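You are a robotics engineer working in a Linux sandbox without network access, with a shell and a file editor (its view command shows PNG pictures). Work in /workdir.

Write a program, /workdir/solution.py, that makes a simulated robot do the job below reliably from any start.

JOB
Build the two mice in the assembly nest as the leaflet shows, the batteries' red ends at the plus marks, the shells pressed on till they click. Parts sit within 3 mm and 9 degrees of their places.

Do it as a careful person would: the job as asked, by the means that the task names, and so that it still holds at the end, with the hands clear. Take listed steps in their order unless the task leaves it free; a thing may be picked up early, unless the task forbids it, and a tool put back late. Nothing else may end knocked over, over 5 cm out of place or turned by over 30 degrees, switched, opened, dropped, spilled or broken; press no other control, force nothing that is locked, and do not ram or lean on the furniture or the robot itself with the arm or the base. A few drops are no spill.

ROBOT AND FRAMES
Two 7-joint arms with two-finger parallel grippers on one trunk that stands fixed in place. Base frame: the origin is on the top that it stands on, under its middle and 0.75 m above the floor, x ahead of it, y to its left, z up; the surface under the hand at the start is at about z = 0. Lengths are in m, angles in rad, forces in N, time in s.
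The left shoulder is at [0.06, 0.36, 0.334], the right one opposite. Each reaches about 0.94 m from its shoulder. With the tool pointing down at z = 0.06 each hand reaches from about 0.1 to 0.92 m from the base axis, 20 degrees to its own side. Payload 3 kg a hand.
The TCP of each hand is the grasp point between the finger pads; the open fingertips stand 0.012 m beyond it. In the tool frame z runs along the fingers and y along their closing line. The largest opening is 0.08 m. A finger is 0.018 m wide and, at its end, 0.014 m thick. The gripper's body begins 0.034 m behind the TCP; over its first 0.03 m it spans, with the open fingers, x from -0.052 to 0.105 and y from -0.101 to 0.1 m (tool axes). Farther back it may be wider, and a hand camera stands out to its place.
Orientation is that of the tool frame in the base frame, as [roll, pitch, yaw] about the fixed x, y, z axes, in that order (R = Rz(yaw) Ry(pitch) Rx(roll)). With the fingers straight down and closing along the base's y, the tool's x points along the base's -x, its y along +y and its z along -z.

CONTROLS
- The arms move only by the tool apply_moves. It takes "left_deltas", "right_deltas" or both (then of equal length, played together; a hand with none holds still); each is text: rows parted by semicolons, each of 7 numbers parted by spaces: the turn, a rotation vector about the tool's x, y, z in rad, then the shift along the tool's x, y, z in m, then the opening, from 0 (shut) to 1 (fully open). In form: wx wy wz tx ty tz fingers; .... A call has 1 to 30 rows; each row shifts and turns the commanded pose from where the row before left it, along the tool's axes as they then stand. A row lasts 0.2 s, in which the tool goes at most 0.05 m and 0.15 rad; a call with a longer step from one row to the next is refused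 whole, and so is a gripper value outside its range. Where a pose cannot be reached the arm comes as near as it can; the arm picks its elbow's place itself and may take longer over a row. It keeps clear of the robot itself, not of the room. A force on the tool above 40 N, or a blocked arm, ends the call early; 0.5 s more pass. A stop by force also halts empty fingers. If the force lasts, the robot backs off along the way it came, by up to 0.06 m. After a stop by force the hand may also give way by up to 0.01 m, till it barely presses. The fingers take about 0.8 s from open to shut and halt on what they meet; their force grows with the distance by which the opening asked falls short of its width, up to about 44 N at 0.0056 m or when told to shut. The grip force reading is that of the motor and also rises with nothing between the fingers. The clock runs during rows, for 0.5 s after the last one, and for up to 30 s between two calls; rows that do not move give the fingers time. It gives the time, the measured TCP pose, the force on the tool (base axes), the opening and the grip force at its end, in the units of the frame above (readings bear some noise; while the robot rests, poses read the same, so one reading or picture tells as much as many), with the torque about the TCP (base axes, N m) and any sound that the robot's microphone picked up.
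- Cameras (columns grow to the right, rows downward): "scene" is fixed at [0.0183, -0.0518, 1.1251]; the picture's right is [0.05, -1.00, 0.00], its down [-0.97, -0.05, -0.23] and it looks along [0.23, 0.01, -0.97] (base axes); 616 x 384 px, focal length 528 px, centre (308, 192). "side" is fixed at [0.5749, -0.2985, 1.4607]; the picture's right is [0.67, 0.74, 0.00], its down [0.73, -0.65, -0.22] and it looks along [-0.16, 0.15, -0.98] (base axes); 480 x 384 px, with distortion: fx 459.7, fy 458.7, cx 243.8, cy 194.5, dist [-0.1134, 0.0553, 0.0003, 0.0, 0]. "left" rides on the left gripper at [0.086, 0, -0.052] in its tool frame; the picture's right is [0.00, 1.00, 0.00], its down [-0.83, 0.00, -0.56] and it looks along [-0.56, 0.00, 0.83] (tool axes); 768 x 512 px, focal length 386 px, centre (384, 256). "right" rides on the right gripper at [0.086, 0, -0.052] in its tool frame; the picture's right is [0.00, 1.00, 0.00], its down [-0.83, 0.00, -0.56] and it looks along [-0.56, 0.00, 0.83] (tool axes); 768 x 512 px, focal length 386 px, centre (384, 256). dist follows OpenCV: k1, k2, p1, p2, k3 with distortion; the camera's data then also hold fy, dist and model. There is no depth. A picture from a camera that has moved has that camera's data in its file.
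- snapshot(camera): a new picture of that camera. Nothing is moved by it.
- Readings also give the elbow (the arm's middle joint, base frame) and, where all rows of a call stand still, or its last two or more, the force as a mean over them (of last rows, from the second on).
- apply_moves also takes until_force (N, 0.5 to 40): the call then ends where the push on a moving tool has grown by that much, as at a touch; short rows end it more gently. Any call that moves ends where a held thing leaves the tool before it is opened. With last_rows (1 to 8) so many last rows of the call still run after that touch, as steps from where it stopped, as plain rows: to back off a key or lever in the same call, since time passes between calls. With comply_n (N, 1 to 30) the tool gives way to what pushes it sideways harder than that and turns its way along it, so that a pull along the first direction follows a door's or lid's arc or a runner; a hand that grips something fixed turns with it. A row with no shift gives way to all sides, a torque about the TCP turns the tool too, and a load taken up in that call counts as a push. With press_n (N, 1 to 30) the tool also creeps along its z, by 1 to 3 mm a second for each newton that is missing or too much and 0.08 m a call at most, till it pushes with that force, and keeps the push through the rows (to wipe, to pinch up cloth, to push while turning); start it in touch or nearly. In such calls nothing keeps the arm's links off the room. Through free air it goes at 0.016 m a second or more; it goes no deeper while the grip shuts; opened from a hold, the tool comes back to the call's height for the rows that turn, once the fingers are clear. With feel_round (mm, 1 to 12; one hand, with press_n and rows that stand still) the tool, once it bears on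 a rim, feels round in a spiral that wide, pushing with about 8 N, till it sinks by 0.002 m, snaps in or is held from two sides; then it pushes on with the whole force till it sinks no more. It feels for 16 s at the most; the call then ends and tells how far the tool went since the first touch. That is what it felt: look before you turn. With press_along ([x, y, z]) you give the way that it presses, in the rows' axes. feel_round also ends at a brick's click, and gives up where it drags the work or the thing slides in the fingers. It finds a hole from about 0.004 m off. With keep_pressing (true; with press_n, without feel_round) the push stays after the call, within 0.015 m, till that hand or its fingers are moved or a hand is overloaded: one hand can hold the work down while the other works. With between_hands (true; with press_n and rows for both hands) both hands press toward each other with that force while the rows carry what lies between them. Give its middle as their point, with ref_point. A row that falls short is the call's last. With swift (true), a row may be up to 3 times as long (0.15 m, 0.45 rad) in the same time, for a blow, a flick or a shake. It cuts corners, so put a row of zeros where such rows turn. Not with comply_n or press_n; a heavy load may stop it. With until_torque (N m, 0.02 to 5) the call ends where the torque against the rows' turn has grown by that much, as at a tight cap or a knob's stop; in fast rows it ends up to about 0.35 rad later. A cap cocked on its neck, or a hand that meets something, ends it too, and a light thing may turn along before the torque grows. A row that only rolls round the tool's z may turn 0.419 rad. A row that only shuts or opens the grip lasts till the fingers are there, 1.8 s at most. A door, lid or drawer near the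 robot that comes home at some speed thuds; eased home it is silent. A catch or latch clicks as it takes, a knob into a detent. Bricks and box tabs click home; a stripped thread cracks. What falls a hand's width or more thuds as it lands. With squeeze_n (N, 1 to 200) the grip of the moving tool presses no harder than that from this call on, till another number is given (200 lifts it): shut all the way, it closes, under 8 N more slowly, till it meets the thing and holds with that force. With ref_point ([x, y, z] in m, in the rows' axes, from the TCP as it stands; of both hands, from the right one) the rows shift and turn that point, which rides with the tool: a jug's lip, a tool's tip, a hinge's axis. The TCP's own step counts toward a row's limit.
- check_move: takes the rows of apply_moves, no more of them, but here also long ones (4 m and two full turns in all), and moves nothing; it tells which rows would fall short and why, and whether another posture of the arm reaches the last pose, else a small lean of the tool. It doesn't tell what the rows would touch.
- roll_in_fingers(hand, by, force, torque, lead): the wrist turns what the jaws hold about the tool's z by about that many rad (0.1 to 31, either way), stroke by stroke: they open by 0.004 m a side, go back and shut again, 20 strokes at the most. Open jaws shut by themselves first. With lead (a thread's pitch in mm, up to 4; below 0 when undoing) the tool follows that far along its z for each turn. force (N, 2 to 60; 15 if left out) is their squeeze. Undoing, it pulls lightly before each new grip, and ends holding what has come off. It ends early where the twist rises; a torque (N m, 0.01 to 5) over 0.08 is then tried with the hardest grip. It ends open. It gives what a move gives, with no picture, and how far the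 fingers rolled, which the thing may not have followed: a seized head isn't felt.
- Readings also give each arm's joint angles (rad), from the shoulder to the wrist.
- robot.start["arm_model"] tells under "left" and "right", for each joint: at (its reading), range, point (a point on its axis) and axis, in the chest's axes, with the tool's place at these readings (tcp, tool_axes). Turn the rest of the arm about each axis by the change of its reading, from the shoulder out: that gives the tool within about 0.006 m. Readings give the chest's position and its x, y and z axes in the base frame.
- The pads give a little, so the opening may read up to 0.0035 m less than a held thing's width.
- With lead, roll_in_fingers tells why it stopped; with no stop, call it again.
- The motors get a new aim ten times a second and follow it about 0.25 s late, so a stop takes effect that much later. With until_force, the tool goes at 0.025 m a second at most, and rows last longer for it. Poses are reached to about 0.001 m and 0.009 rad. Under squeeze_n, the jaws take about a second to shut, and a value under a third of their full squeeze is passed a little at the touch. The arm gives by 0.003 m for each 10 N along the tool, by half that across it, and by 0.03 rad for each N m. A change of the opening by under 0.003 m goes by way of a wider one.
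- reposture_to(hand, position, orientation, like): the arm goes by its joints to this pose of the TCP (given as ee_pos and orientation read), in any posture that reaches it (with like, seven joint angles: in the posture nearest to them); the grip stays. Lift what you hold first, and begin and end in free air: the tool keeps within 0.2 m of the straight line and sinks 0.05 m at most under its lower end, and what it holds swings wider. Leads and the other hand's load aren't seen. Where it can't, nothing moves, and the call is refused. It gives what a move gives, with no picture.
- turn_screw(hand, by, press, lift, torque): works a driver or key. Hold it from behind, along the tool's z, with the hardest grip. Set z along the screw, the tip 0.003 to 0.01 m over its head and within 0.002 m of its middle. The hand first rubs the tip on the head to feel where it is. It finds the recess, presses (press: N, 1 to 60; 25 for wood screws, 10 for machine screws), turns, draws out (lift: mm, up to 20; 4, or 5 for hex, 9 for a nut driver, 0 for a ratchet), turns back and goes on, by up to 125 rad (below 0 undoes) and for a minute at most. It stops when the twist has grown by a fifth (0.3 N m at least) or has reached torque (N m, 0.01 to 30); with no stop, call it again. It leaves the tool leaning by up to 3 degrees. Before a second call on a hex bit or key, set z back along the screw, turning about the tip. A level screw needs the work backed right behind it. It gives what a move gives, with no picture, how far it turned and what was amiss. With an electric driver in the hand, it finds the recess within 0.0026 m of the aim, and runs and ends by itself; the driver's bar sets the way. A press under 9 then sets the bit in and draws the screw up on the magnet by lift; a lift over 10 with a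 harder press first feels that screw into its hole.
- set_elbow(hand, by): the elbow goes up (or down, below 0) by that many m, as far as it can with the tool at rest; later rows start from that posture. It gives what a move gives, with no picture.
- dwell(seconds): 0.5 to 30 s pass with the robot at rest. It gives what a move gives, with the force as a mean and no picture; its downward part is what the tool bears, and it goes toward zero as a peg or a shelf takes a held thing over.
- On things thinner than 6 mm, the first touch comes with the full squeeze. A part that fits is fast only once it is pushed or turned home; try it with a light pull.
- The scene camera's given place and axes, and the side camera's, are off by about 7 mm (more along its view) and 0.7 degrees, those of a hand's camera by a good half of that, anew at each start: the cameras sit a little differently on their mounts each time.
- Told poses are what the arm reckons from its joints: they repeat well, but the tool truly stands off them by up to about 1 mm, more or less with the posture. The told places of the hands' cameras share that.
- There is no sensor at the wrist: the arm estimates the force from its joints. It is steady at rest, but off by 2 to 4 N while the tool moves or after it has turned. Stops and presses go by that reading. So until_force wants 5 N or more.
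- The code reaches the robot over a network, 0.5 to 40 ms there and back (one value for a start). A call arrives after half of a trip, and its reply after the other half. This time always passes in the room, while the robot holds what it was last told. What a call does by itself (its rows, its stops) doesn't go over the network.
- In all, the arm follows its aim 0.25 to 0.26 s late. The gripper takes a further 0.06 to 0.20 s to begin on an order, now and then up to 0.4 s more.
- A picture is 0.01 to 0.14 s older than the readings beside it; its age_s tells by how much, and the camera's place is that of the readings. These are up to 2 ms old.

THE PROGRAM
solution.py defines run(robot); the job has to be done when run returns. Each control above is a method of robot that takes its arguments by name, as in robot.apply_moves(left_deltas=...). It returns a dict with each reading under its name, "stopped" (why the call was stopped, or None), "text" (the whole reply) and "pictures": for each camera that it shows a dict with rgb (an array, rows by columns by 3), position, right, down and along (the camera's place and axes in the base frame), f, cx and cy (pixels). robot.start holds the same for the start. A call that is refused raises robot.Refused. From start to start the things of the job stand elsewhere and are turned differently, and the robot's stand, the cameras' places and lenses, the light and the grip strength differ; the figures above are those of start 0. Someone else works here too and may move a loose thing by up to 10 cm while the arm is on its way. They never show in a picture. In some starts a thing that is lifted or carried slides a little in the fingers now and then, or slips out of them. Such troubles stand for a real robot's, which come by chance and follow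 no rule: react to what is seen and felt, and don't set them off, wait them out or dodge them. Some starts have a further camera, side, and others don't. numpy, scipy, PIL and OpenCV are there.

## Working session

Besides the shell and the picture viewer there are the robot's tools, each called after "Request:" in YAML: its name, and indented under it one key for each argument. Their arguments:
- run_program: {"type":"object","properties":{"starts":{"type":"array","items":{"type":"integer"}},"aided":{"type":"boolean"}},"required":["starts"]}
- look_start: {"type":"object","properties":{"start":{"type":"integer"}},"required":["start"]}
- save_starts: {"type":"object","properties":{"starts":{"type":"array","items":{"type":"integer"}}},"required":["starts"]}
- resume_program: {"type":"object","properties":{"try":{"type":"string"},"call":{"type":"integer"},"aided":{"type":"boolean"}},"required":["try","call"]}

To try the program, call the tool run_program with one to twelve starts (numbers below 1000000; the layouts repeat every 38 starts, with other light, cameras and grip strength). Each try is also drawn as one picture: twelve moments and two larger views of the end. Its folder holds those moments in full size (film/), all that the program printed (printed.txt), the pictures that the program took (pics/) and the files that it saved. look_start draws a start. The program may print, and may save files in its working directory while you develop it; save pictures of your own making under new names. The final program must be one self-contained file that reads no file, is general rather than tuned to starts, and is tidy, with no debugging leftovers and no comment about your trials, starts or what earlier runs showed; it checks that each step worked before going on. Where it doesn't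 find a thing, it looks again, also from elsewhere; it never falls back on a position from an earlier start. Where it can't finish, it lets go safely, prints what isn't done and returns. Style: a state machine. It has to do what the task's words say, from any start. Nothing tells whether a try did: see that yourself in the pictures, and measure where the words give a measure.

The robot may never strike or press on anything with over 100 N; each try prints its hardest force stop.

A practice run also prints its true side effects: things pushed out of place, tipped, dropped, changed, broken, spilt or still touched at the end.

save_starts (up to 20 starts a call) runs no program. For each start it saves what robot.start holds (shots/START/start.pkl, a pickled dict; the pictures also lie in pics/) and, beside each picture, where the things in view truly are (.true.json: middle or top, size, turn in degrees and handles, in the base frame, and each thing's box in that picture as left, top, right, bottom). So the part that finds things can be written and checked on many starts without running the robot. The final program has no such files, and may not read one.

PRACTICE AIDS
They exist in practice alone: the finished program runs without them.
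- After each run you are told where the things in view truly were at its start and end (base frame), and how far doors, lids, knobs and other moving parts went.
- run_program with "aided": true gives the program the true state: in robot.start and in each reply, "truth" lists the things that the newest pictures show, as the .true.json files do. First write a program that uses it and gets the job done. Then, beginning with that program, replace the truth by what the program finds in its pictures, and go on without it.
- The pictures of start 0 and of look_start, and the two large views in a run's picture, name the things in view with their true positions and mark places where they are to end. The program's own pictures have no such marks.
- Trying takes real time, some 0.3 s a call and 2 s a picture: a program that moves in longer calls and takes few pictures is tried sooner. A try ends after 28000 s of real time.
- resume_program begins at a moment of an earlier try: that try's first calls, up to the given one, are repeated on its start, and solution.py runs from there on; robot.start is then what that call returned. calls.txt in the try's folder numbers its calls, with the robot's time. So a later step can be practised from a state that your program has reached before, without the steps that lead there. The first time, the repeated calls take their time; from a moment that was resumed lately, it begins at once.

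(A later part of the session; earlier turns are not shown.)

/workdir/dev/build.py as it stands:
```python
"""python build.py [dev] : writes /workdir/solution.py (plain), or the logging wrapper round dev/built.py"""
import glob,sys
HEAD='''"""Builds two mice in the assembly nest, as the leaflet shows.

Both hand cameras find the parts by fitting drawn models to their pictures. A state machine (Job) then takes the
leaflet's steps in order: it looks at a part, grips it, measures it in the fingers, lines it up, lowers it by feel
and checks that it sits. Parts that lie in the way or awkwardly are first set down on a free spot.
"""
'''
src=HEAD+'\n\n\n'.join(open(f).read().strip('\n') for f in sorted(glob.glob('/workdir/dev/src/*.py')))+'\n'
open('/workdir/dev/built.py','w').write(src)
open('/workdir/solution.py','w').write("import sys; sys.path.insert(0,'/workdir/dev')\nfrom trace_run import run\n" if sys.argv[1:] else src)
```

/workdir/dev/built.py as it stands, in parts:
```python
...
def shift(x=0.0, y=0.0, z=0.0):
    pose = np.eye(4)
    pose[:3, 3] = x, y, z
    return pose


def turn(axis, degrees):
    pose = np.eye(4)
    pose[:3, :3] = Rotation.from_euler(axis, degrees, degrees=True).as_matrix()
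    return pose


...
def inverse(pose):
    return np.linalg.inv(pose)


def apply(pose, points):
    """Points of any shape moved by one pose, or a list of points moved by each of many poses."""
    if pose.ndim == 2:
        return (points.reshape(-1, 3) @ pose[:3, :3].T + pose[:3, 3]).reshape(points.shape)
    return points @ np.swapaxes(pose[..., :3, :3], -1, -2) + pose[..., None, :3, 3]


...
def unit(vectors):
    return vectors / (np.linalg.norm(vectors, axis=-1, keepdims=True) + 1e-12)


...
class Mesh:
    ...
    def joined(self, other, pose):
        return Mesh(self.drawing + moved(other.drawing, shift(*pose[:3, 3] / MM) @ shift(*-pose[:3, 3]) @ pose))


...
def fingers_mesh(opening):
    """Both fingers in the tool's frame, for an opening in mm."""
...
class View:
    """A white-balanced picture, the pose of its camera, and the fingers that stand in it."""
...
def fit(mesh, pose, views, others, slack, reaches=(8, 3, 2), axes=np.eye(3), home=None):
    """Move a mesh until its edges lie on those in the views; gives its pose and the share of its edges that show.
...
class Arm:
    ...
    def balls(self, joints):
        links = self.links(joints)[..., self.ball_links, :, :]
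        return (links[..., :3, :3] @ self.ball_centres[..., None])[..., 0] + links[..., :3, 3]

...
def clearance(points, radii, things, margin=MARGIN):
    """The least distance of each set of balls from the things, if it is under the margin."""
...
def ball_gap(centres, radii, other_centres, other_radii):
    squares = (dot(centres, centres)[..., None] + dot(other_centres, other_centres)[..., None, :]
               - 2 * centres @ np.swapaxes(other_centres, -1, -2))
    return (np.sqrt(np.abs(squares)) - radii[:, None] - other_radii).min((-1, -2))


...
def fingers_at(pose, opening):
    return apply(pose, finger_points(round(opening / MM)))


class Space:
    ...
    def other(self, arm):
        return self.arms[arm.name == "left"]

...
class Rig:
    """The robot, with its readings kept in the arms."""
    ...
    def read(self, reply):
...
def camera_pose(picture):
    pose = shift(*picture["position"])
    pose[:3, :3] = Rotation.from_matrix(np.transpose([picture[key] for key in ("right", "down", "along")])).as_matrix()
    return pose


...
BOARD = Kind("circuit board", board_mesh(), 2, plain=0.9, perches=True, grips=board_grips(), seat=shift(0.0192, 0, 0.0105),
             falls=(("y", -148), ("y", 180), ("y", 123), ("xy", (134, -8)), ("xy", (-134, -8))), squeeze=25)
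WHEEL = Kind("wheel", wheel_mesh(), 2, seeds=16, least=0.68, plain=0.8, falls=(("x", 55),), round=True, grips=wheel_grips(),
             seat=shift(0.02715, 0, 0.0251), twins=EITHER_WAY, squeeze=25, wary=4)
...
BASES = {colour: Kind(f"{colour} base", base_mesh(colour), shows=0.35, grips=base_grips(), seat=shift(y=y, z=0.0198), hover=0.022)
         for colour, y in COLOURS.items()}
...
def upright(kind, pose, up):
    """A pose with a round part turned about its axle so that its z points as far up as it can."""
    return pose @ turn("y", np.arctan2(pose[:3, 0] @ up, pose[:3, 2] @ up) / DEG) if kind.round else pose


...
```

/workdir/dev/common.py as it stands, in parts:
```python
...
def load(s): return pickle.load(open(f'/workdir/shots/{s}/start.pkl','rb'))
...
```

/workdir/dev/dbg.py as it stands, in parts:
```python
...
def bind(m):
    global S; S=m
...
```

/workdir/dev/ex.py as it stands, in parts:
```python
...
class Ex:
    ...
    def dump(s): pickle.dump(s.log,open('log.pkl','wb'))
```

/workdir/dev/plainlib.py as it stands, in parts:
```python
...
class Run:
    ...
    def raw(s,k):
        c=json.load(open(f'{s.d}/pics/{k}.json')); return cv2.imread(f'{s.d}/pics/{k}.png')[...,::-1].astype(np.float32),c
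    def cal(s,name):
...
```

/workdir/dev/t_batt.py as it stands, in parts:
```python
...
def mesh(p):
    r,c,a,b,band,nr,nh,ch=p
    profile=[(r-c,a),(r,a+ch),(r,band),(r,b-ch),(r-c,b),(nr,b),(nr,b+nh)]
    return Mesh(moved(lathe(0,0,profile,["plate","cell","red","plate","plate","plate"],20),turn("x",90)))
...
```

View /workdir/v/b.png

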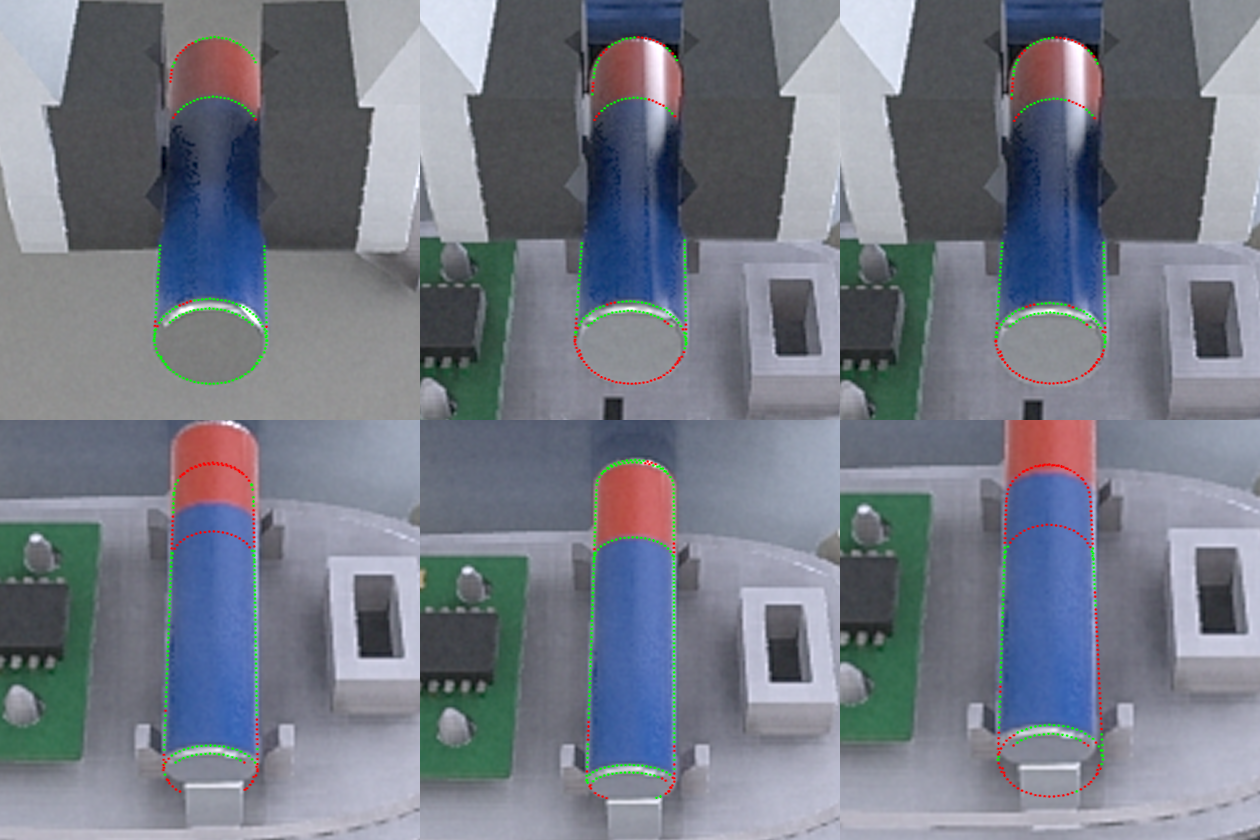

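```bash
cd /workdir/dev; ls -d ../runs/*/fits.pkl | wc -l; ls ../runs/*/fits.pkl | cut -d/ -f3 | cut -c1-3 | uniq -c | tr '\n' ' '; cat x_drop.py | head -50; cat t_seat.py | head -30; cat tr.py | head -30
```

```text
85
      1 019       4 021       4 025       8 026       8 027       8 028      12 029      12 030      12 032       8 033       8 034 """recovery practice (starts 380..759): the fingers let one part of each kind fall on its way"""
import numpy as np
def install(job,S,log,N):
    R=np.random.default_rng(N); rig=job.rig; swing=rig.swing; seen={}
    words=('base','board','wheel','battery','receiver','shell','cover')
    due={w:{int(R.integers(2))} for w in words}; due.update(base=(),shell={0,1} if N%2 else {1},cover={0} if N%2 else {0,1}); due.update({w:() for w in R.permutation(['board','wheel','battery','receiver'])[:3]})
    done=set()
    def g(arm,joints,pose=None):
        if arm.load and job.put and job.put.colour:
            w=arm.load.kind.name.split()[-1]; k=int(len(job.steps[0])==1)
            if k in due[w] and (w,k) not in done:
                done.add((w,k)); way=job.space.route(arm,joints,job.space.other(arm).joints)
                if way is not None:
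                    path=np.vstack([arm.joints,way]); f=R.uniform(0.4,0.99)*(len(path)-1); i=int(f)
                    swing(arm,path[i]+(f-i)*(path[i+1]-path[i]))
                    rig.jaws(arm,arm.width+0.012); rig.jaws(arm,0,arm.load.kind.squeeze)
                    log('   LET FALL',w,arm.pose[:3,3]*1e3,arm.width)
                    if arm.width<0.002: arm.before=arm.pose; raise S.Setback('TEST drop of the '+arm.load.kind.name)
        return swing(arm,joints,pose)
    rig.swing=g
from bat import *
import glob
for r in sys.argv[1:]:
  for d in sorted(glob.glob('/workdir/runs/%03d_start*'%int(r))):
    n=int(d.split('start')[1]); R=Run('%s,%d'%(r,n)); T=open(d+'/trace.txt').read().split('\n'); pics=[]; st=''
    for l in T:
        m=re.match(r'([A-Z]+) call',l); st=m[1] if m else st
        m=re.search(r'refit (receiver|battery) .* pic (\d+)',l)
        if m and st=='CHECK': pics.append(int(m[2]))
    for pic in pics[1:]:
        v=R.view(pic); rig,b=bench_at(R,n,pic); k=RECEIVER; hid=v.covered(v.fingers)
        for c,mm in b.mice.items():
            seat=mm.pose@k.seat; px=v.project(apply(seat,k.mesh.points))
            if not v.inside(px).all() or hid[tuple(px.astype(int).T[::-1])].any(): continue
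            there=any(u['name']==TN[k.name] and np.linalg.norm(u['centre']-apply(seat,k.mesh.centre))<.005 for u in R.truth(pic))
            if any(np.linalg.norm(t.pose[:3,3]-seat[:3,3])<.005 for t in b.built if t.kind is k): continue
            o=[b.nest]+list(b.mice.values()); p,s=fit(k.mesh,seat,[v],scene_of(o),(2,2,1.5,2,2,3),(10,4,2))
            print(c,int(there),'%.2f %.2f %.2f %.1f'%(s,likeness(v,k.mesh,p),cap_score(v,p,o),gap(p,seat)[0]*1e3),r,n,pic,flush=True)
"""tr.py run[,start] [from [to]] : compact trace; without a range: only the setbacks and successes"""
import sys,re,glob
a=sys.argv[1].split(',')
for d in sorted(glob.glob('/workdir/runs/%03d_start%s'%(int(a[0]),a[1] if a[1:] else '*'))):
    L=open(d+'/trace.txt').read().split('\n'); call=0; out=[]; lo=int(sys.argv[2]) if sys.argv[2:] else None; hi=int(sys.argv[3]) if sys.argv[3:] else 1e9
    for l in L:
        m=re.match(r'([A-Z]+) call (\d+) t \d+ ?(.*)',l)
        if m: call=int(m[2])
        l=re.sub(r' +',' ',l).replace('[ ','[').replace(' ]',']').replace('truth-est','T').replace('circuit board','board').replace('battery cover','cover').replace('button shell','shell').replace('-0. ','0 ').replace('. ',' ').replace('.]',']')
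        if lo is None:
            if l.startswith('>>'): out.append(' +%s'%l.split('has its')[-1].strip(' .') if 'has its' in l else '\n[%d]%s'%(call,l[2:].replace(' Setback in','')[:100]))
        elif lo<=call<=hi:
            if m:
                if m[1] not in('CHOOSE','RECOVER','RELEASE'): out.append('\n%s %s'%(m[1][:3],m[2]))
            else: out.append(' |'+l[:200])
    print('==',d.split('/')[-1],''.join(out))
```

```bash
cd /workdir/dev; grep -n "def tell_tale" -A32 src/h_find.py; grep -n "def likeness" -A14 src/h_find.py;  grep -n "def scene_of" -A5 src/h_find.py; grep -n "def lies_over" -A12 src/*.py
```

```text
98:def tell_tale(kind, view, pose, others):
99-    """The score for what sets a kind of thing apart from its look-alikes."""
100-    if kind is WHEEL:
101-        cradled = any(gap(other.pose @ CRADLE, pose)[0] < 8 * MM for other in others if other.kind is HOLDER)
102-        return 0 if cradled else axle_score(view, pose)
103-    if kind is RECEIVER:
104-        seated = any(gap(other.pose @ kind.seat, pose)[0] < 1.5 * MM for other in others if other.kind in BASES.values())
105-        return 0 if seated else cap_score(view, pose, others)
106-    return slot_score(view, pose, 1 if kind in SHELLS.values() else -1) if kind.clicks and pose[2, 2] > 0.7 else 0
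107-
108-
109-class Search:
110-    """A search for things in a few views, in which some known things are blanked out."""
111-
112-    def __init__(self, views, blanked, supports):
113-        self.views = [(view, view.covered(view.fingers + scene_of(blanked))) for view in views]
114-        self.others, self.supports = blanked + supports, supports
115-
116-    def _plan(self, paint, unseen, origin, cell, shape):
117-        """The evidence for a paint on a level grid, or a given value where no view shows it; near views count most."""
118-        total, weight = np.full(shape, 1e-6 * unseen, np.float32), np.full(shape, 1e-6, np.float32)
119-        x, y = (origin[k] + cell * np.arange(shape[k], dtype=np.float32) for k in (0, 1))
120-        for view, covered in self.views:
121-            local = inverse(view.pose)[:3] @ np.array([(0, cell, 0, 0), (cell, 0, 0, 0), (*origin, 1)]).T
122-            lens = np.array([(view.focal, 0, view.middle[0]), (0, view.focal, view.middle[1]), (0, 0, 1)])
123-            free, evidence = (cv2.warpPerspective(image, lens @ local, shape[::-1], flags=cv2.INTER_LINEAR | cv2.WARP_INVERSE_MAP)
124-                              for image in ((~covered).astype(np.float32), view.evidence(paint)))
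125-            ahead = local[2, 0] * np.arange(shape[1]) + local[2, 1] * np.arange(shape[0])[:, None] + local[2, 2] > 0
126-            place = view.pose[:3, 3].tolist()
127-            worth = (free > 0.99) * ahead * (0.1 / ((x[:, None] - place[0]) ** 2 + (y - place[1]) ** 2 + place[2] ** 2)) ** 5
128-            total, weight = total + worth * evidence, weight + worth
129-        return (total / weight).astype(np.float32)
130-
34:def likeness(view, mesh, pose, rest=FLAT):
35-    """How well the colours in a view fit a mesh at a pose."""
36-    means = [sample(view.evidence(paint), view.project(apply(pose, spots))).mean() for paint, _, spots in pattern(mesh, rest)]
37-    return weigh(means, mesh, rest)
38-
39-
40-def weigh(means, mesh, rest):
41-    """One score from the evidence for each part of a pattern; without its most telling paint it is nothing."""
42-    total = sum(mean * np.float32(weight) for mean, (_, weight, _) in zip(means, pattern(mesh, rest)))
43-    return np.minimum(2 * means[0], 1) * total
44-
45-
46-def cap_score(view, pose, others):
47-    """Round zero for a receiver's cap, and far below for the shadows and other dark things that look much like it.
48-
269:def scene_of(things):
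270-    return [(thing.mesh, thing.pose) for thing in things]
271-
272-
273-def nearby(things, point, distance):
274-    return [thing for thing in things if np.linalg.norm(thing.centre - point) < thing.mesh.radius + distance + 0.03]
src/h_find.py:264:def lies_over(upper, lower):
src/h_find.py-265-    outlines = [cv2.convexHull((thing.points[:, :2] / MM).astype(np.float32)) for thing in (upper, lower)]
src/h_find.py-266-    return cv2.intersectConvexConvex(*outlines)[0] > 3
src/h_find.py-267-
src/h_find.py-268-
src/h_find.py-269-def scene_of(things):
src/h_find.py-270-    return [(thing.mesh, thing.pose) for thing in things]
src/h_find.py-271-
src/h_find.py-272-
src/h_find.py-273-def nearby(things, point, distance):
src/h_find.py-274-    return [thing for thing in things if np.linalg.norm(thing.centre - point) < thing.mesh.radius + distance + 0.03]
src/h_find.py-275-
src/h_find.py-276-
```

```bash
cd /workdir/dev; cat bat.py | head -50; cat > t_cock.py <<'E'
import sys,glob,pickle,cv2,numpy as np,built as S,dbg,re
dbg.bind(S); np.set_printoptions(suppress=True,linewidth=200,precision=1)
B=S.BATTERY; mouse=S.BASES['white'].mesh
out=[]
for d in sorted(glob.glob('/workdir/runs/03[0-4]_start*/fits.pkl')+glob.glob('/workdir/runs/02[6-9]_start*/fits.pkl'),reverse=True):
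    d=d[:-9]
    try:
        import builtins
        sys.modules['built']=S
        F=pickle.load(open(d+'/fits.pkl','rb')); start,calls=pickle.load(open(d+'/rec.pkl','rb'))
    except Exception as e: print(d,e); continue
    snaps=[(kw['camera'],q['pictures'][kw['camera']]) for k,kw,q in calls if k=='snapshot' and not isinstance(q,str)]
    tint={}
    for cam,p in snaps:
        if cam not in tint: tint[cam]=S.unit(np.median(cv2.imdecode(p['rgb'],1)[200:].reshape(-1,3),axis=0))*3**.5
    for i,f in enumerate(F):
        if f[1]=='check refit' and f[2]=='battery':
            h=F[i-1]; cam,p=snaps[f[0]-1]; rgb=cv2.imdecode(p['rgb'],1).astype(np.float32); rgb/=(tint[cam]*np.median(rgb[200::4,::4])).astype(np.float32)
            out.append(dict(d=d[-14:],rgb=rgb.astype(np.float16),lens=(p['f'],p['cx'],p['cy']),vp=f[5],ap=f[6],w=f[7],host=h[2],hp=h[4],pose=f[4]))
pickle.dump(out,open('/tmp/cock.pkl','wb')); print(len(out))
E
cat > t_cock2.py <<'E'
import sys,pickle,cv2,numpy as np,built as S,dbg
dbg.bind(S); np.set_printoptions(suppress=True,linewidth=200,precision=1)
B=S.BATTERY; M={c+' base':S.BASES[c].mesh.joined(S.BOARD.mesh,S.BOARD.seat).joined(S.WHEEL.mesh,S.WHEEL.seat) for c in S.COLOURS}
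for o in pickle.load(open('/tmp/cock.pkl','rb')):
    v=S.View(o['rgb'].astype(np.float32),o['lens'],o['vp'],[(S.fingers_mesh(round(o['w']*1e3,1)),o['ap'])]); mp=o['hp']; r=[]
    for t,z,y in((0,0,0),(-11,4,-2),(11,4,2)):
        pose,sc=S.fit(B.mesh,mp@B.seat@S.shift(0,y/1e3,z/1e3)@S.turn('x',t),[v],[(M[o['host']],mp)],(2,2,1.5,2,2,3),(10,4,2)); r.append((sc,dbg.d6(mp@B.seat,S.upright(B,pose,S.UP))))
    print('%+.2f'%(max(r[1][0],r[2][0])-r[0][0]),o['d'],o['host'][0],'cam y %+.0f'%(S.apply(S.inverse(mp),o['vp'][:3,3])[1]*1e3),' | '.join('%.2f %s'%(s,q[[1,2,3]]) for s,q in r),flush=True)
E
(python t_cock.py; python t_cock2.py) > /tmp/cock.txt 2>&1 &
python build.py dev
```

```text
"""bench_at(R,n,pic): the bench roughly as the program knew it when it took a picture"""
from rv import *
import re
def built_at(R,pic):
    out=[]
    for l in open(R.dir+'/trace.txt'):
        m=re.search(r'pic (\d+)',l)
        if m and int(m[1])>=pic: break
        m=re.match(r'>> The (\w+) mouse has its (.*)\.',l)
        if m: out.append((m[1],KD[m[2]]))
    return out
def bench_at(R,n,pic):
    rig,b=found(n%38)
    for f in R.fits:
        if f[2]=='nest' and f[0]<=pic: b.nest.pose=f[4]
    T=[t for i in range(pic) for t in R.truth(i+1) or []]
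    for c,k in built_at(R,pic):
        if c in b.mice: b.mice[c].mesh=b.mice[c].mesh.joined(k.mesh,k.seat)
        else: b.mice[c]=Thing(k.mesh,b.nest.pose@k.seat,k)
        b.built.append(Thing(k.mesh,b.mice[c].pose@k.seat,k))
    for c,m in b.mice.items():
        for f in R.fits:
            if f[0]<=pic and f[2]==m.kind.name and f[3] is not None: m.pose=f[4]
    now=[t for t in R.truth(pic) if 'centre' in t]
    b.things=[t for t in b.things if not t.kind.grips or any(u['name']==TN[t.kind.name] and np.linalg.norm(u['centre']-t.centre)<.006 for u in now)]
    return rig,b
def nearest_truth(R,pic,thing):
    c=[u for u in R.truth(pic) or [] if u['name']==TN.get(thing.kind.name) and 'centre' in u]
    return min(c,key=lambda u:np.linalg.norm(u['centre']-thing.centre),default=None)
```

Request:
run_program:
  starts: [1020]

```text
start 1020: the program ran to its end; ended at 1194 s after 674 calls; force stops 0; side effects: none; picture: runs/037_start1020/film.png
truly, at the start (base frame, m): white mouse base middle [0.167, -0.104, 0.008], turned 127.0 degrees; circuit board middle [0.237, -0.053, 0.009], turned 43.0 degrees; scroll wheel middle [0.153, 0.117, 0.026], turned -109.0 degrees; red-tipped battery middle [0.101, 0.164, 0.005], turned -130.0 degrees; small receiver middle [0.458, -0.195, 0.009], turned 146.0 degrees; blue mouse base middle [0.468, -0.466, 0.008], turned -167.0 degrees; circuit board middle [0.361, -0.169, 0.019], turned -19.0 degrees; scroll wheel middle [0.34, -0.279, 0.026], turned -82.0 degrees; red-tipped battery middle [0.214, -0.438, 0.005], turned 166.0 degrees; small receiver middle [0.235, -0.311, 0.009], turned -139.0 degrees; white button shell middle [0.479, 0.276, 0.015], turned 89.0 degrees; white battery cover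 middle [0.465, 0.378, 0.015], turned -170.0 degrees; blue button shell middle [0.539, -0.291, 0.015], turned -98.0 degrees; blue battery cover middle [0.106, -0.229, 0.015], turned -93.0 degrees; leaflet middle [0.602, -0.024, 0.133], turned -95.0 degrees; parts holder middle [0.34, -0.279, 0.014], turned -82.0 degrees
truly, at the end (base frame, m): white mouse base middle [0.365, -0.006, 0.028], turned -90.0 degrees; circuit board middle [0.385, -0.115, 0.039], turned -87.0 degrees; scroll wheel middle [0.392, -0.006, 0.045], turned -90.0 degrees; red-tipped battery middle [0.35, -0.116, 0.033], turned -88.0 degrees; small receiver middle [0.331, -0.117, 0.037], turned -88.0 degrees; blue mouse base middle [0.366, -0.115, 0.028], turned -88.0 degrees; circuit board middle [0.384, -0.006, 0.039], turned -90.0 degrees; scroll wheel middle [0.393, -0.115, 0.045], turned -88.0 degrees; red-tipped battery middle [0.349, -0.005, 0.033], turned -90.0 degrees; small receiver middle [0.33, -0.006, 0.037], turned -90.0 degrees; white button shell middle [0.392, -0.006, 0.042], turned -90.0 degrees; white battery cover middle [0.339, -0.006, 0.042], turned -91.0 degrees; blue button shell middle [0.393, -0.115, 0.041], turned -90.0 degrees; blue battery cover middle [0.34, -0.116, 0.042], turned -92.0 degrees
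[134] Setback in GRASP: the circuit board doesn't show where it lay
[139] Setback in EXAMINE: the circuit board seems to lie elsewhere
[541] Setback in GRASP: the left arm was stopped: it fell short
[551] Setback in GRASP: the fingers stopped 4 mm above the blue battery cover
[562] Setback in GRASP: the right arm was stopped: it fell short
[609] Setback in GRASP: the fingers stopped 2 mm above the blue battery cover
[674] Both mice are built. | real 1470s wait 1298s
```

```bash
cd /workdir/dev; cp plain_035.py ../solution.py; wc -l /tmp/cock.txt; sort -g -r /tmp/cock.txt | head -12; echo; sort -g /tmp/cock.txt | awk '{print $1}' | sed -n '1~12p' | tr '\n' ' '; python tr.py 37,1020 528 674 | cut -c1-420
```

```text
117 /tmp/cock.txt
116
-0.14 s/028_start381 b cam y -84 0.44 [ 0.8 -0.6 -0.9] | 0.31 [-4.5  3.4 -8.4] | 0.23 [ 1.6  3.5 11.1]
-0.15 ns/030_start57 b cam y -80 0.47 [ 0.8 -0.4 -1.3] | 0.31 [-4.   3.4 -8.5] | 0.23 [ 1.6  3.6 10.8]
-0.16 s/033_start394 b cam y -86 0.47 [ 0.6 -0.4 -0.8] | 0.31 [-4.6  3.4 -8.5] | 0.25 [ 1.4  3.5 11.1]
-0.16 s/032_start111 b cam y -86 0.46 [ 0.8 -0.4 -1. ] | 0.30 [-4.2  3.5 -9. ] | 0.23 [ 1.6  3.7 11. ]
-0.16 ns/030_start73 b cam y +86 0.41 [-0.1  0.1  0.5] | 0.18 [ -1.2   3.6 -11.1] | 0.24 [ 2.3  3.6 11.2]
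-0.16 ns/030_start64 b cam y -89 0.46 [ 0.5 -0.3 -0.6] | 0.30 [-4.2  3.1 -9.5] | 0.26 [ 1.2  3.6 11.1]
-0.16 ns/026_start32 b cam y +89 0.40 [-0.1  0.   0.5] | 0.19 [ -1.3   3.6 -11.2] | 0.24 [ 2.2  3.6 11.4]
-0.16 ns/026_start17 b cam y -86 0.45 [ 0.8 -0.5 -0.6] | 0.30 [-4.2  3.3 -9.1] | 0.24 [ 1.5  3.4 11.1]
-0.16 ns/026_start10 b cam y -88 0.46 [ 0.6 -0.3 -0.9] | 0.29 [-4.2  3.  -9.1] | 0.24 [ 1.4  3.6 11. ]
-0.17 s/034_start416 b cam y -85 0.46 [ 0.6 -0.3 -0.5] | 0.29 [-4.   3.1 -9.7] | 0.24 [ 1.3  3.5 11. ]
-0.17 ns/030_start67 b cam y +83 0.42 [-0.1  0.1  0.2] | 0.20 [ -1.2   3.4 -11.3] | 0.25 [ 2.2  3.4 11.3]

-0.34 -0.28 -0.27 -0.25 -0.23 -0.22 -0.20 -0.19 -0.18 -0.16 == 037_start1020 
CHE 530 | refit white base [0.5 0 -0.3 0.1 0 -0] 0.71 pic 100  |>> The white mouse has its white cover.
EXA 534 | found blue cover 1.59 pic 101
PLA 538 | pick left grip 119 cost 4.3 total 11.8 gap 12 [106.9 -229.3 15.4] ['blue'] [0.3 1.1 1 2 0 0.7 1.3] 
GRA 538 | REFUSED reposture_to left [124 -229 86] it found no way there; nothing moved |>> Setback in GRASP: the left arm was stopped: it fell short
EXA 541 | found blue cover 1.64 pic 102
PLA 544 | pick left grip 119 cost 4.3 total 14.5 gap 12 [106.8 -229.9 15.4] ['blue'] [0.7 0.7 0.6 1.9 0.7 0.9 0.9] 
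GRA 544 | REFUSED reposture_to left [124 -230 86] it found no way there; nothing moved | refit blue cover [0.3 0.2 0 0 0.4 0] 0.80 pic 103  |>> Setback in GRASP: the fingers stopped 4 mm above the blue cover
EXA 552 | found blue cover 1.67 pic 104
PLA 555 | pick right grip 119 cost 4.3 total 14.1 gap 12 [105.8 -228 15.6] ['blue'] [-1.1 0.8 1.3 3 -0.6 1.1 0.9] 
GRA 555 | REFUSED reposture_to right [123 -228 86] it found no way there; nothing moved |>> Setback in GRASP: the right arm was stopped: it fell short
EXA 563 | found blue cover 1.66 pic 105
PLA 568 | pick left grip 119 cost 4.3 total 17.1 gap 12 [105.4 -227.7 15.7] ['blue'] [0.7 0.7 0.6 2 0.7 0.8 0.9] 
GRA 568 | REFUSED reposture_to left [122 -228 86] it found no way there; nothing moved | refit blue cover [0.2 -0.4 0 0 0.3 -0.3] 0.84 pic 106  |>> Setback in GRASP: the fingers stopped 3 mm above the blue cover
EXA 576 | found blue cover 1.68 pic 107
PLA 579 | shove left [49.8 41.8 0] [61 -232 15] [0 -0.5 -0.9] 0.0
SHO 579
EXA 590 | found blue cover 1.78 pic 108
PLA 598 | pick left grip 28 cost 2.4 total 9.6 gap 12 [144.9 -221.9 15.4] ['blue'] [0.5 1 0.9 1.6 0 1.2 0.9] 
GRA 598 | refit blue cover [0.5 -1 -0.1 0 0.5 -0.6] 0.80 pic 109  |>> Setback in GRASP: the fingers stopped 2 mm above the blue cover
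EXA 610 | found blue cover 1.82 pic 110
PLA 616 | pick right grip 28 cost 2.4 total 11.0 gap 12 [144.6 -221.9 15.5] ['blue'] [-0.2 0 0.6 3 0.6 1.1 0.3] 
GRA 616 | refit blue cover [0.3 0.2 0 0 0.2 -0] 0.79 pic 111 
INS 624 | grip [-0.4 -0.1 0.9] [-1.4 0.8 -0.5] moved 2.2 score 0.63 w 56.2 pic 112  | put None cost 1.9 [375.2 145.9 21.7] [0.2 0.7 0.7 2 0.7 0.7 1]
ALI 625 | grip [-0.2 0 -0] [-0.2 -0.1 -0.1] moved 0.3 score 0.63 w 56.2 pic 113 
LOW 630 | lowered [0.6 -0.5 -0.9 -0.1 0.1 0] []
EXA 635 | found blue cover 1.87 pic 114
PLA 638 | pick left grip 0 cost 0.0 total 2.0 gap 12 [358.6 158.5 15.3] ['blue'] [0.6 0.1 0 2.8 0 0.3 -0.2] 
GRA 638 | refit blue cover [0.1 -0.2 -0.2 0 0.1 -0] 0.52 pic 115 
INS 649 | grip [0.6 0.1 0.3] [0.1 -1 -0] moved 1.0 score 0.62 w 56.3 pic 116  | put blue cost 1.7 [356 -115.5 39.4] [1 0.4 0 2.2 0 0.5 1]
ALI 650 | grip [0.7 0 0.2] [-0.3 1.4 0.5] moved 1.6 score 0.33 w 56.3 pic 117  | refit blue base [1.3 -0.2 0.2 0 0 -0.1] 0.47 pic 117 
LOW 653 | lowered [-0.2 -1 -1 0.2 -0.1 0.1] []
CHE 658 | refit blue base [-1.2 0 0.3 0.1 -0.2 0.9] 0.42 pic 118  | refit blue cover [-0.2 -1.6 0 -0.8 -0.3 -1.4] 0.31 pic 118 
PRE 662 | call 668 apply_moves stopped in row 12 (left hand): the force on the tool changed by as much as was asked; the commanded pose now lies on the row's line, as far along as the tool got snap
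CHE 669 | refit blue base [-0.9 0.5 -0.2 -0.2 0 -0.2] 0.34 pic 119  |>> The blue mouse has its blue cover.
FIN 672 |>> Both mice are built. |
```

```bash
cd /workdir/dev; cat > q8.py <<'E'
import pickle,numpy as np,built as S
from plainlib import Run
np.set_printoptions(suppress=True,linewidth=200,precision=2)
start,calls=pickle.load(open('../runs/037_start1020/rec.pkl','rb'))
class Rb: pass
rb=Rb(); rb.start=start; rig=S.Rig(rb); sp=rig.space
for i in list(range(539,553))+list(range(557,576))+list(range(600,610))+list(range(617,624)):
    k,kw,q=calls[i]
    if k=='snapshot': continue
    if isinstance(q,str): print(i+1,k,'REFUSED',np.array(kw['position'])*1e3,q); continue
    n='left' if kw.get('hand')=='left' or 'left_deltas' in kw else 'right'
    rig.read(q); arm=rig.arms[n=='right']; b=arm.balls(arm.joints); far=arm.ball_links>3
    rooms=np.array([S.clearance(b[j:j+1],arm.radii[j:j+1],sp.berths,.1) for j in np.flatnonzero(far)])
    oth=sp.other(arm)
    print(i+1,k[:5],n,(arm.pose[:3,3]*1e3).round(),'z',arm.pose[:3,2],'x',arm.pose[:3,0],'w%.0f'%(arm.width*1e3),'berth %.0f(%d)'%(rooms.min()*1e3,rooms.argmin()),'fing %.0f'%(S.clearance(S.fingers_at(arm.pose,arm.width),0,sp.berths,.1)*1e3),'oth %.0f'%(1e3*S.ball_gap(b,arm.radii,oth.balls(oth.joints),oth.radii)),'F',np.array(q[n+'_force']),(q['stopped'] or '')[:40])
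    if i+1 in(541,551,562): print('     ',[l for l in q['text'].split('\n') if not l.startswith(('left_','right_','chest','time'))])
R=Run('/workdir/runs/036_start1020')
for k in R.names[-20:]:
    a=R.cal(k.split('_')[1]); p=S.camera_pose(R.raw(k)[1])@S.inverse(a.told); print(k,(p[:3,3]*1e3).round(),'z',p[:3,2],'x',p[:3,0])
E
python q8.py | cut -c1-260; ls ../runs/036_start1020/film
```

```text
540 reposture_to REFUSED [ 123.81 -229.41   86.32] it found no way there; nothing moved
541 apply left [ 125. -224.   87.] z [-0.69 -0.19 -0.7 ] x [-0.67 -0.21  0.71] w73 berth 13(14) fing 7 oth 43 F [ 4.1  0.3 -0.8] 
      ["left hand out of reach, approached as far as the arm can: row 6 (row 6: the arm would meet the robot's body; short by 0.003 m and 0.052 rad)", "left joints allow a turn about the tool's z of: [0.0, -1.222]"]
542 repos left [ 143. -205.   94.] z [-0.49 -0.27 -0.83] x [-0.72 -0.41  0.56] w73 berth 22(14) fing 43 oth 51 F [ 3.8 -1.7 -1.6] 
543 apply left [ 143. -205.   94.] z [-0.49 -0.27 -0.83] x [-0.72 -0.41  0.56] w80 berth 22(14) fing 41 oth 52 F [ 3.7 -1.1 -0.8] 
545 apply left [ 143. -205.   94.] z [-0.49 -0.27 -0.83] x [-0.72 -0.41  0.56] w73 berth 22(14) fing 43 oth 52 F [ 3.5 -0.5 -0.9] 
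546 reposture_to REFUSED [ 123.73 -229.93   86.37] it found no way there; nothing moved
547 apply left [ 128. -224.   81.] z [-0.73 -0.15 -0.67] x [-0.64 -0.18  0.74] w73 berth 18(14) fing 7 oth 48 F [ 3.   0.7 -0.9] 
548 apply left [ 128. -223.   54.] z [-0.73 -0.15 -0.67] x [-0.64 -0.18  0.74] w73 berth 18(14) fing 9 oth 49 F [-0.2 -0.3 -0.6] 
550 apply left [ 129. -222.   37.] z [-0.74 -0.15 -0.66] x [-0.64 -0.18  0.75] w73 berth 20(14) fing 9 oth 46 F [0.8 0.4 0.6] 
551 apply left [ 130. -222.   18.] z [-0.73 -0.15 -0.66] x [-0.64 -0.18  0.75] w73 berth 21(14) fing 15 oth 42 F [0.6 0.5 0.6] stopped in row 7 (left hand): the force 
      ["left joints allow a turn about the tool's z of: [0.175, -0.349]", "stopped in row 7 (left hand): the force on the tool changed by as much as was asked; the commanded pose now lies on the row's line, as far along as the tool got"]
552 apply left [ 128. -224.   84.] z [-0.73 -0.15 -0.66] x [-0.64 -0.18  0.75] w73 berth 18(14) fing 7 oth 48 F [ 1.2 -0.4 -1.2] 
553 repos left [ 143. -205.   94.] z [-0.49 -0.28 -0.83] x [-0.72 -0.41  0.56] w73 berth 23(14) fing 43 oth 53 F [-1.4 -1.9 -0.9] 
558 apply right [ 400. -360.  600.] z [ 0. -0. -1.] x [-1. -0. -0.] w73 berth 100(0) fing 100 oth 466 F [2.2 1.4 1.1] 
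559 repos right [ 425. -457.  288.] z [-0.55 -0.27 -0.79] x [-0.8   0.44  0.41] w73 berth 100(0) fing 100 oth 470 F [1.5 1.3 1.1] 
560 repos right [ 314. -367.  116.] z [-0.77 -0.07 -0.64] x [-0.64  0.19  0.75] w73 berth 100(0) fing 100 oth 489 F [2.1 0.7 1.2] 
561 reposture_to REFUSED [ 122.71 -227.99   86.46] it found no way there; nothing moved
562 apply right [ 160. -261.   74.] z [-0.79 -0.18 -0.58] x [-0.59 -0.04  0.81] w73 berth 22(14) fing 7 oth 418 F [ 1.7 -0.5  0.1] 
      ["right hand out of reach, approached as far as the arm can: row 11 (row 11: the arm would meet the robot's body; short by 0.004 m and 0.0 rad)", "right joints allow a turn about the tool's z of: [0.0, -1.571]"]
563 apply right [ 160. -261.   84.] z [-0.79 -0.17 -0.58] x [-0.59 -0.04  0.81] w73 berth 23(14) fing 7 oth 413 F [1.3 0.9 1. ] 
564 repos right [ 400. -304.  249.] z [-0.51 -0.18 -0.84] x [-0.86  0.07  0.51] w73 berth 100(0) fing 100 oth 436 F [ 1.5 -1.4 -1.8] 
565 repos right [ 400. -360.  600.] z [ 0. -0. -1.] x [-1. -0. -0.] w73 berth 100(0) fing 100 oth 466 F [3.1 0.9 0.3] 
566 repos left [488.  33. 280.] z [-0.1   0.03 -0.99] x [-0.98 -0.17  0.09] w80 berth 100(0) fing 100 oth 277 F [-3.  -1.   1.4] 
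567 repos left [ 142. -203.   94.] z [-0.48 -0.27 -0.83] x [-0.72 -0.42  0.56] w80 berth 23(14) fing 43 oth 53 F [-0.3 -2.3 -0.7] 
569 apply left [ 142. -204.   93.] z [-0.49 -0.28 -0.83] x [-0.72 -0.42  0.56] w73 berth 23(14) fing 43 oth 53 F [-1.  -2.7 -0.6] 
570 reposture_to REFUSED [ 122.27 -227.59   86.49] it found no way there; nothing moved
571 apply left [ 125. -222.   83.] z [-0.74 -0.16 -0.65] x [-0.63 -0.17  0.76] w73 berth 18(4) fing 7 oth 49 F [-0.1 -1.  -1.1] 
572 apply left [ 126. -222.   55.] z [-0.74 -0.16 -0.65] x [-0.63 -0.18  0.76] w73 berth 20(4) fing 8 oth 50 F [0.1 0.5 1.2] 
574 apply left [ 127. -222.   38.] z [-0.74 -0.16 -0.65] x [-0.62 -0.18  0.76] w73 berth 20(4) fing 9 oth 45 F [-1.9  0.5 -0.4] 
575 apply left [ 128. -221.   18.] z [-0.74 -0.16 -0.65] x [-0.63 -0.18  0.76] w73 berth 21(4) fing 15 oth 42 F [ 1.8 -0.2  0.6] stopped in row 7 (left hand): the force 
576 apply left [ 125. -223.   84.] z [-0.74 -0.16 -0.65] x [-0.62 -0.18  0.76] w73 berth 18(4) fing 7 oth 49 F [ 1.9  0.6 -1.2] 
601 repos right [ 400. -360.  600.] z [ 0. -0. -1.] x [-1. -0.  0.] w80 berth 100(0) fing 100 oth 466 F [ 1.6 -0.3 -1.1] 
602 apply left [400. 360. 600.] z [-0.  0. -1.] x [-1. -0.  0.] w80 berth 100(0) fing 100 oth 466 F [ 3.7 -2.3 -1.8] 
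603 repos left [504. 144. 423.] z [-0.23  0.12 -0.97] x [-0.96  0.14  0.24] w80 berth 100(0) fing 100 oth 319 F [ 5.6 -1.6 -2. ] 
604 repos left [408. -81. 216.] z [-0.46  0.16 -0.87] x [-0.83  0.27  0.48] w80 berth 100(0) fing 100 oth 225 F [ 6.4 -0.2 -1.6] 
605 repos left [ 165. -225.   92.] z [-0.75  0.16 -0.64] x [-0.59  0.28  0.76] w80 berth 8(4) fing 16 oth 44 F [ 7.3  0.8 -2.9] 
606 apply left [ 165. -226.   64.] z [-0.76  0.16 -0.64] x [-0.58  0.28  0.76] w80 berth 8(4) fing 15 oth 43 F [ 0.1  0.  -0.4] 
608 apply left [ 166. -227.   47.] z [-0.76  0.16 -0.63] x [-0.57  0.29  0.77] w70 berth 7(4) fing 19 oth 40 F [-0.7 -0.6  1.5] 
609 apply left [ 166. -228.   21.] z [-0.76  0.17 -0.63] x [-0.58  0.28  0.77] w70 berth 8(4) fing 19 oth 32 F [-0.8  1.4  5.8] 
610 apply left [ 165. -228.   84.] z [-0.76  0.16 -0.63] x [-0.57  0.29  0.77] w70 berth 8(4) fing 19 oth 43 F [ 0.5 -0.2 -1.2] 
618 repos right [ 164. -226.   91.] z [-0.76  0.17 -0.63] x [-0.57  0.29  0.77] w80 berth 7(4) fing 14 oth 416 F [1.1 0.3 2. ] 
619 apply right [ 165. -227.   64.] z [-0.76  0.16 -0.63] x [-0.57  0.28  0.77] w80 berth 7(4) fing 15 oth 417 F [ 0.3  0.5 -1. ] 
621 apply right [ 165. -226.   46.] z [-0.76  0.16 -0.62] x [-0.57  0.28  0.77] w70 berth 7(4) fing 20 oth 419 F [0.1 0.4 1.5] 
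622 apply right [ 165. -227.   20.] z [-0.77  0.17 -0.62] x [-0.57  0.28  0.77] w70 berth 8(4) fing 20 oth 422 F [ 0.4 -1.   0.6] stopped in row 9 (right hand): the force
623 apply right [ 165. -227.   20.] z [-0.76  0.17 -0.62] x [-0.57  0.28  0.77] w56 berth 8(4) fing 26 oth 422 F [ 0.8 -0.9 -0.8] 
624 apply right [ 165. -227.   93.] z [-0.76  0.17 -0.62] x [-0.57  0.28  0.77] w56 berth 7(4) fing 26 oth 417 F [ 0.3 -1.7 -2.6] 
563_left [355.  -4.  76.] z [-0.01  0.   -1.  ] x [-1.   -0.01  0.01]
571_left [356.  -4.  75.] z [-0.  0. -1.] x [-1.   -0.01  0.  ]
577_left [ 141. -204.   94.] z [-0.48 -0.27 -0.83] x [-0.72 -0.42  0.55]
583_left [ 142. -204.   95.] z [-0.48 -0.27 -0.83] x [-0.72 -0.41  0.56]
588_left [ 129. -221.   55.] z [-0.73 -0.15 -0.67] x [-0.65 -0.17  0.74]
594_left [ 143. -203.   94.] z [-0.48 -0.28 -0.83] x [-0.72 -0.42  0.56]
608_left [ 142. -202.   95.] z [-0.48 -0.27 -0.83] x [-0.72 -0.41  0.55]
613_left [ 126. -221.   56.] z [-0.74 -0.16 -0.65] x [-0.63 -0.17  0.76]
623_right [ 144. -173.   71.] z [-0.39 -0.67 -0.63] x [-0.31 -0.54  0.78]
630_left [ 132. -225.   66.] z [-0.74 -0.17 -0.65] x [-0.64 -0.13  0.76]
639_right [ 143. -173.   71.] z [-0.39 -0.67 -0.63] x [-0.31 -0.54  0.78]
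646_left [ 131. -225.   65.] z [-0.74 -0.17 -0.65] x [-0.63 -0.13  0.76]
654_right [ 143. -171.   71.] z [-0.39 -0.67 -0.63] x [-0.31 -0.55  0.78]
661_left [ 131. -225.   65.] z [-0.75 -0.17 -0.64] x [-0.63 -0.13  0.77]
670_right [ 143. -173.   71.] z [-0.39 -0.68 -0.63] x [-0.31 -0.54  0.78]
677_left [ 131. -224.   65.] z [-0.75 -0.17 -0.64] x [-0.63 -0.13  0.77]
685_right [ 143. -172.   72.] z [-0.39 -0.67 -0.63] x [-0.31 -0.55  0.78]
692_left [ 131. -224.   64.] z [-0.74 -0.17 -0.65] x [-0.64 -0.13  0.76]
701_right [ 144. -173.   71.] z [-0.39 -0.67 -0.63] x [-0.31 -0.55  0.78]
708_left [ 130. -224.   64.] z [-0.74 -0.17 -0.65] x [-0.64 -0.13  0.76]
00_0s.png
01_53s.png
02_94s.png
03_140s.png
04_197s.png
05_281s.png
06_387s.png
07_532s.png
08_733s.png
09_860s.png
10_1006s.png
11_1141s.png
```

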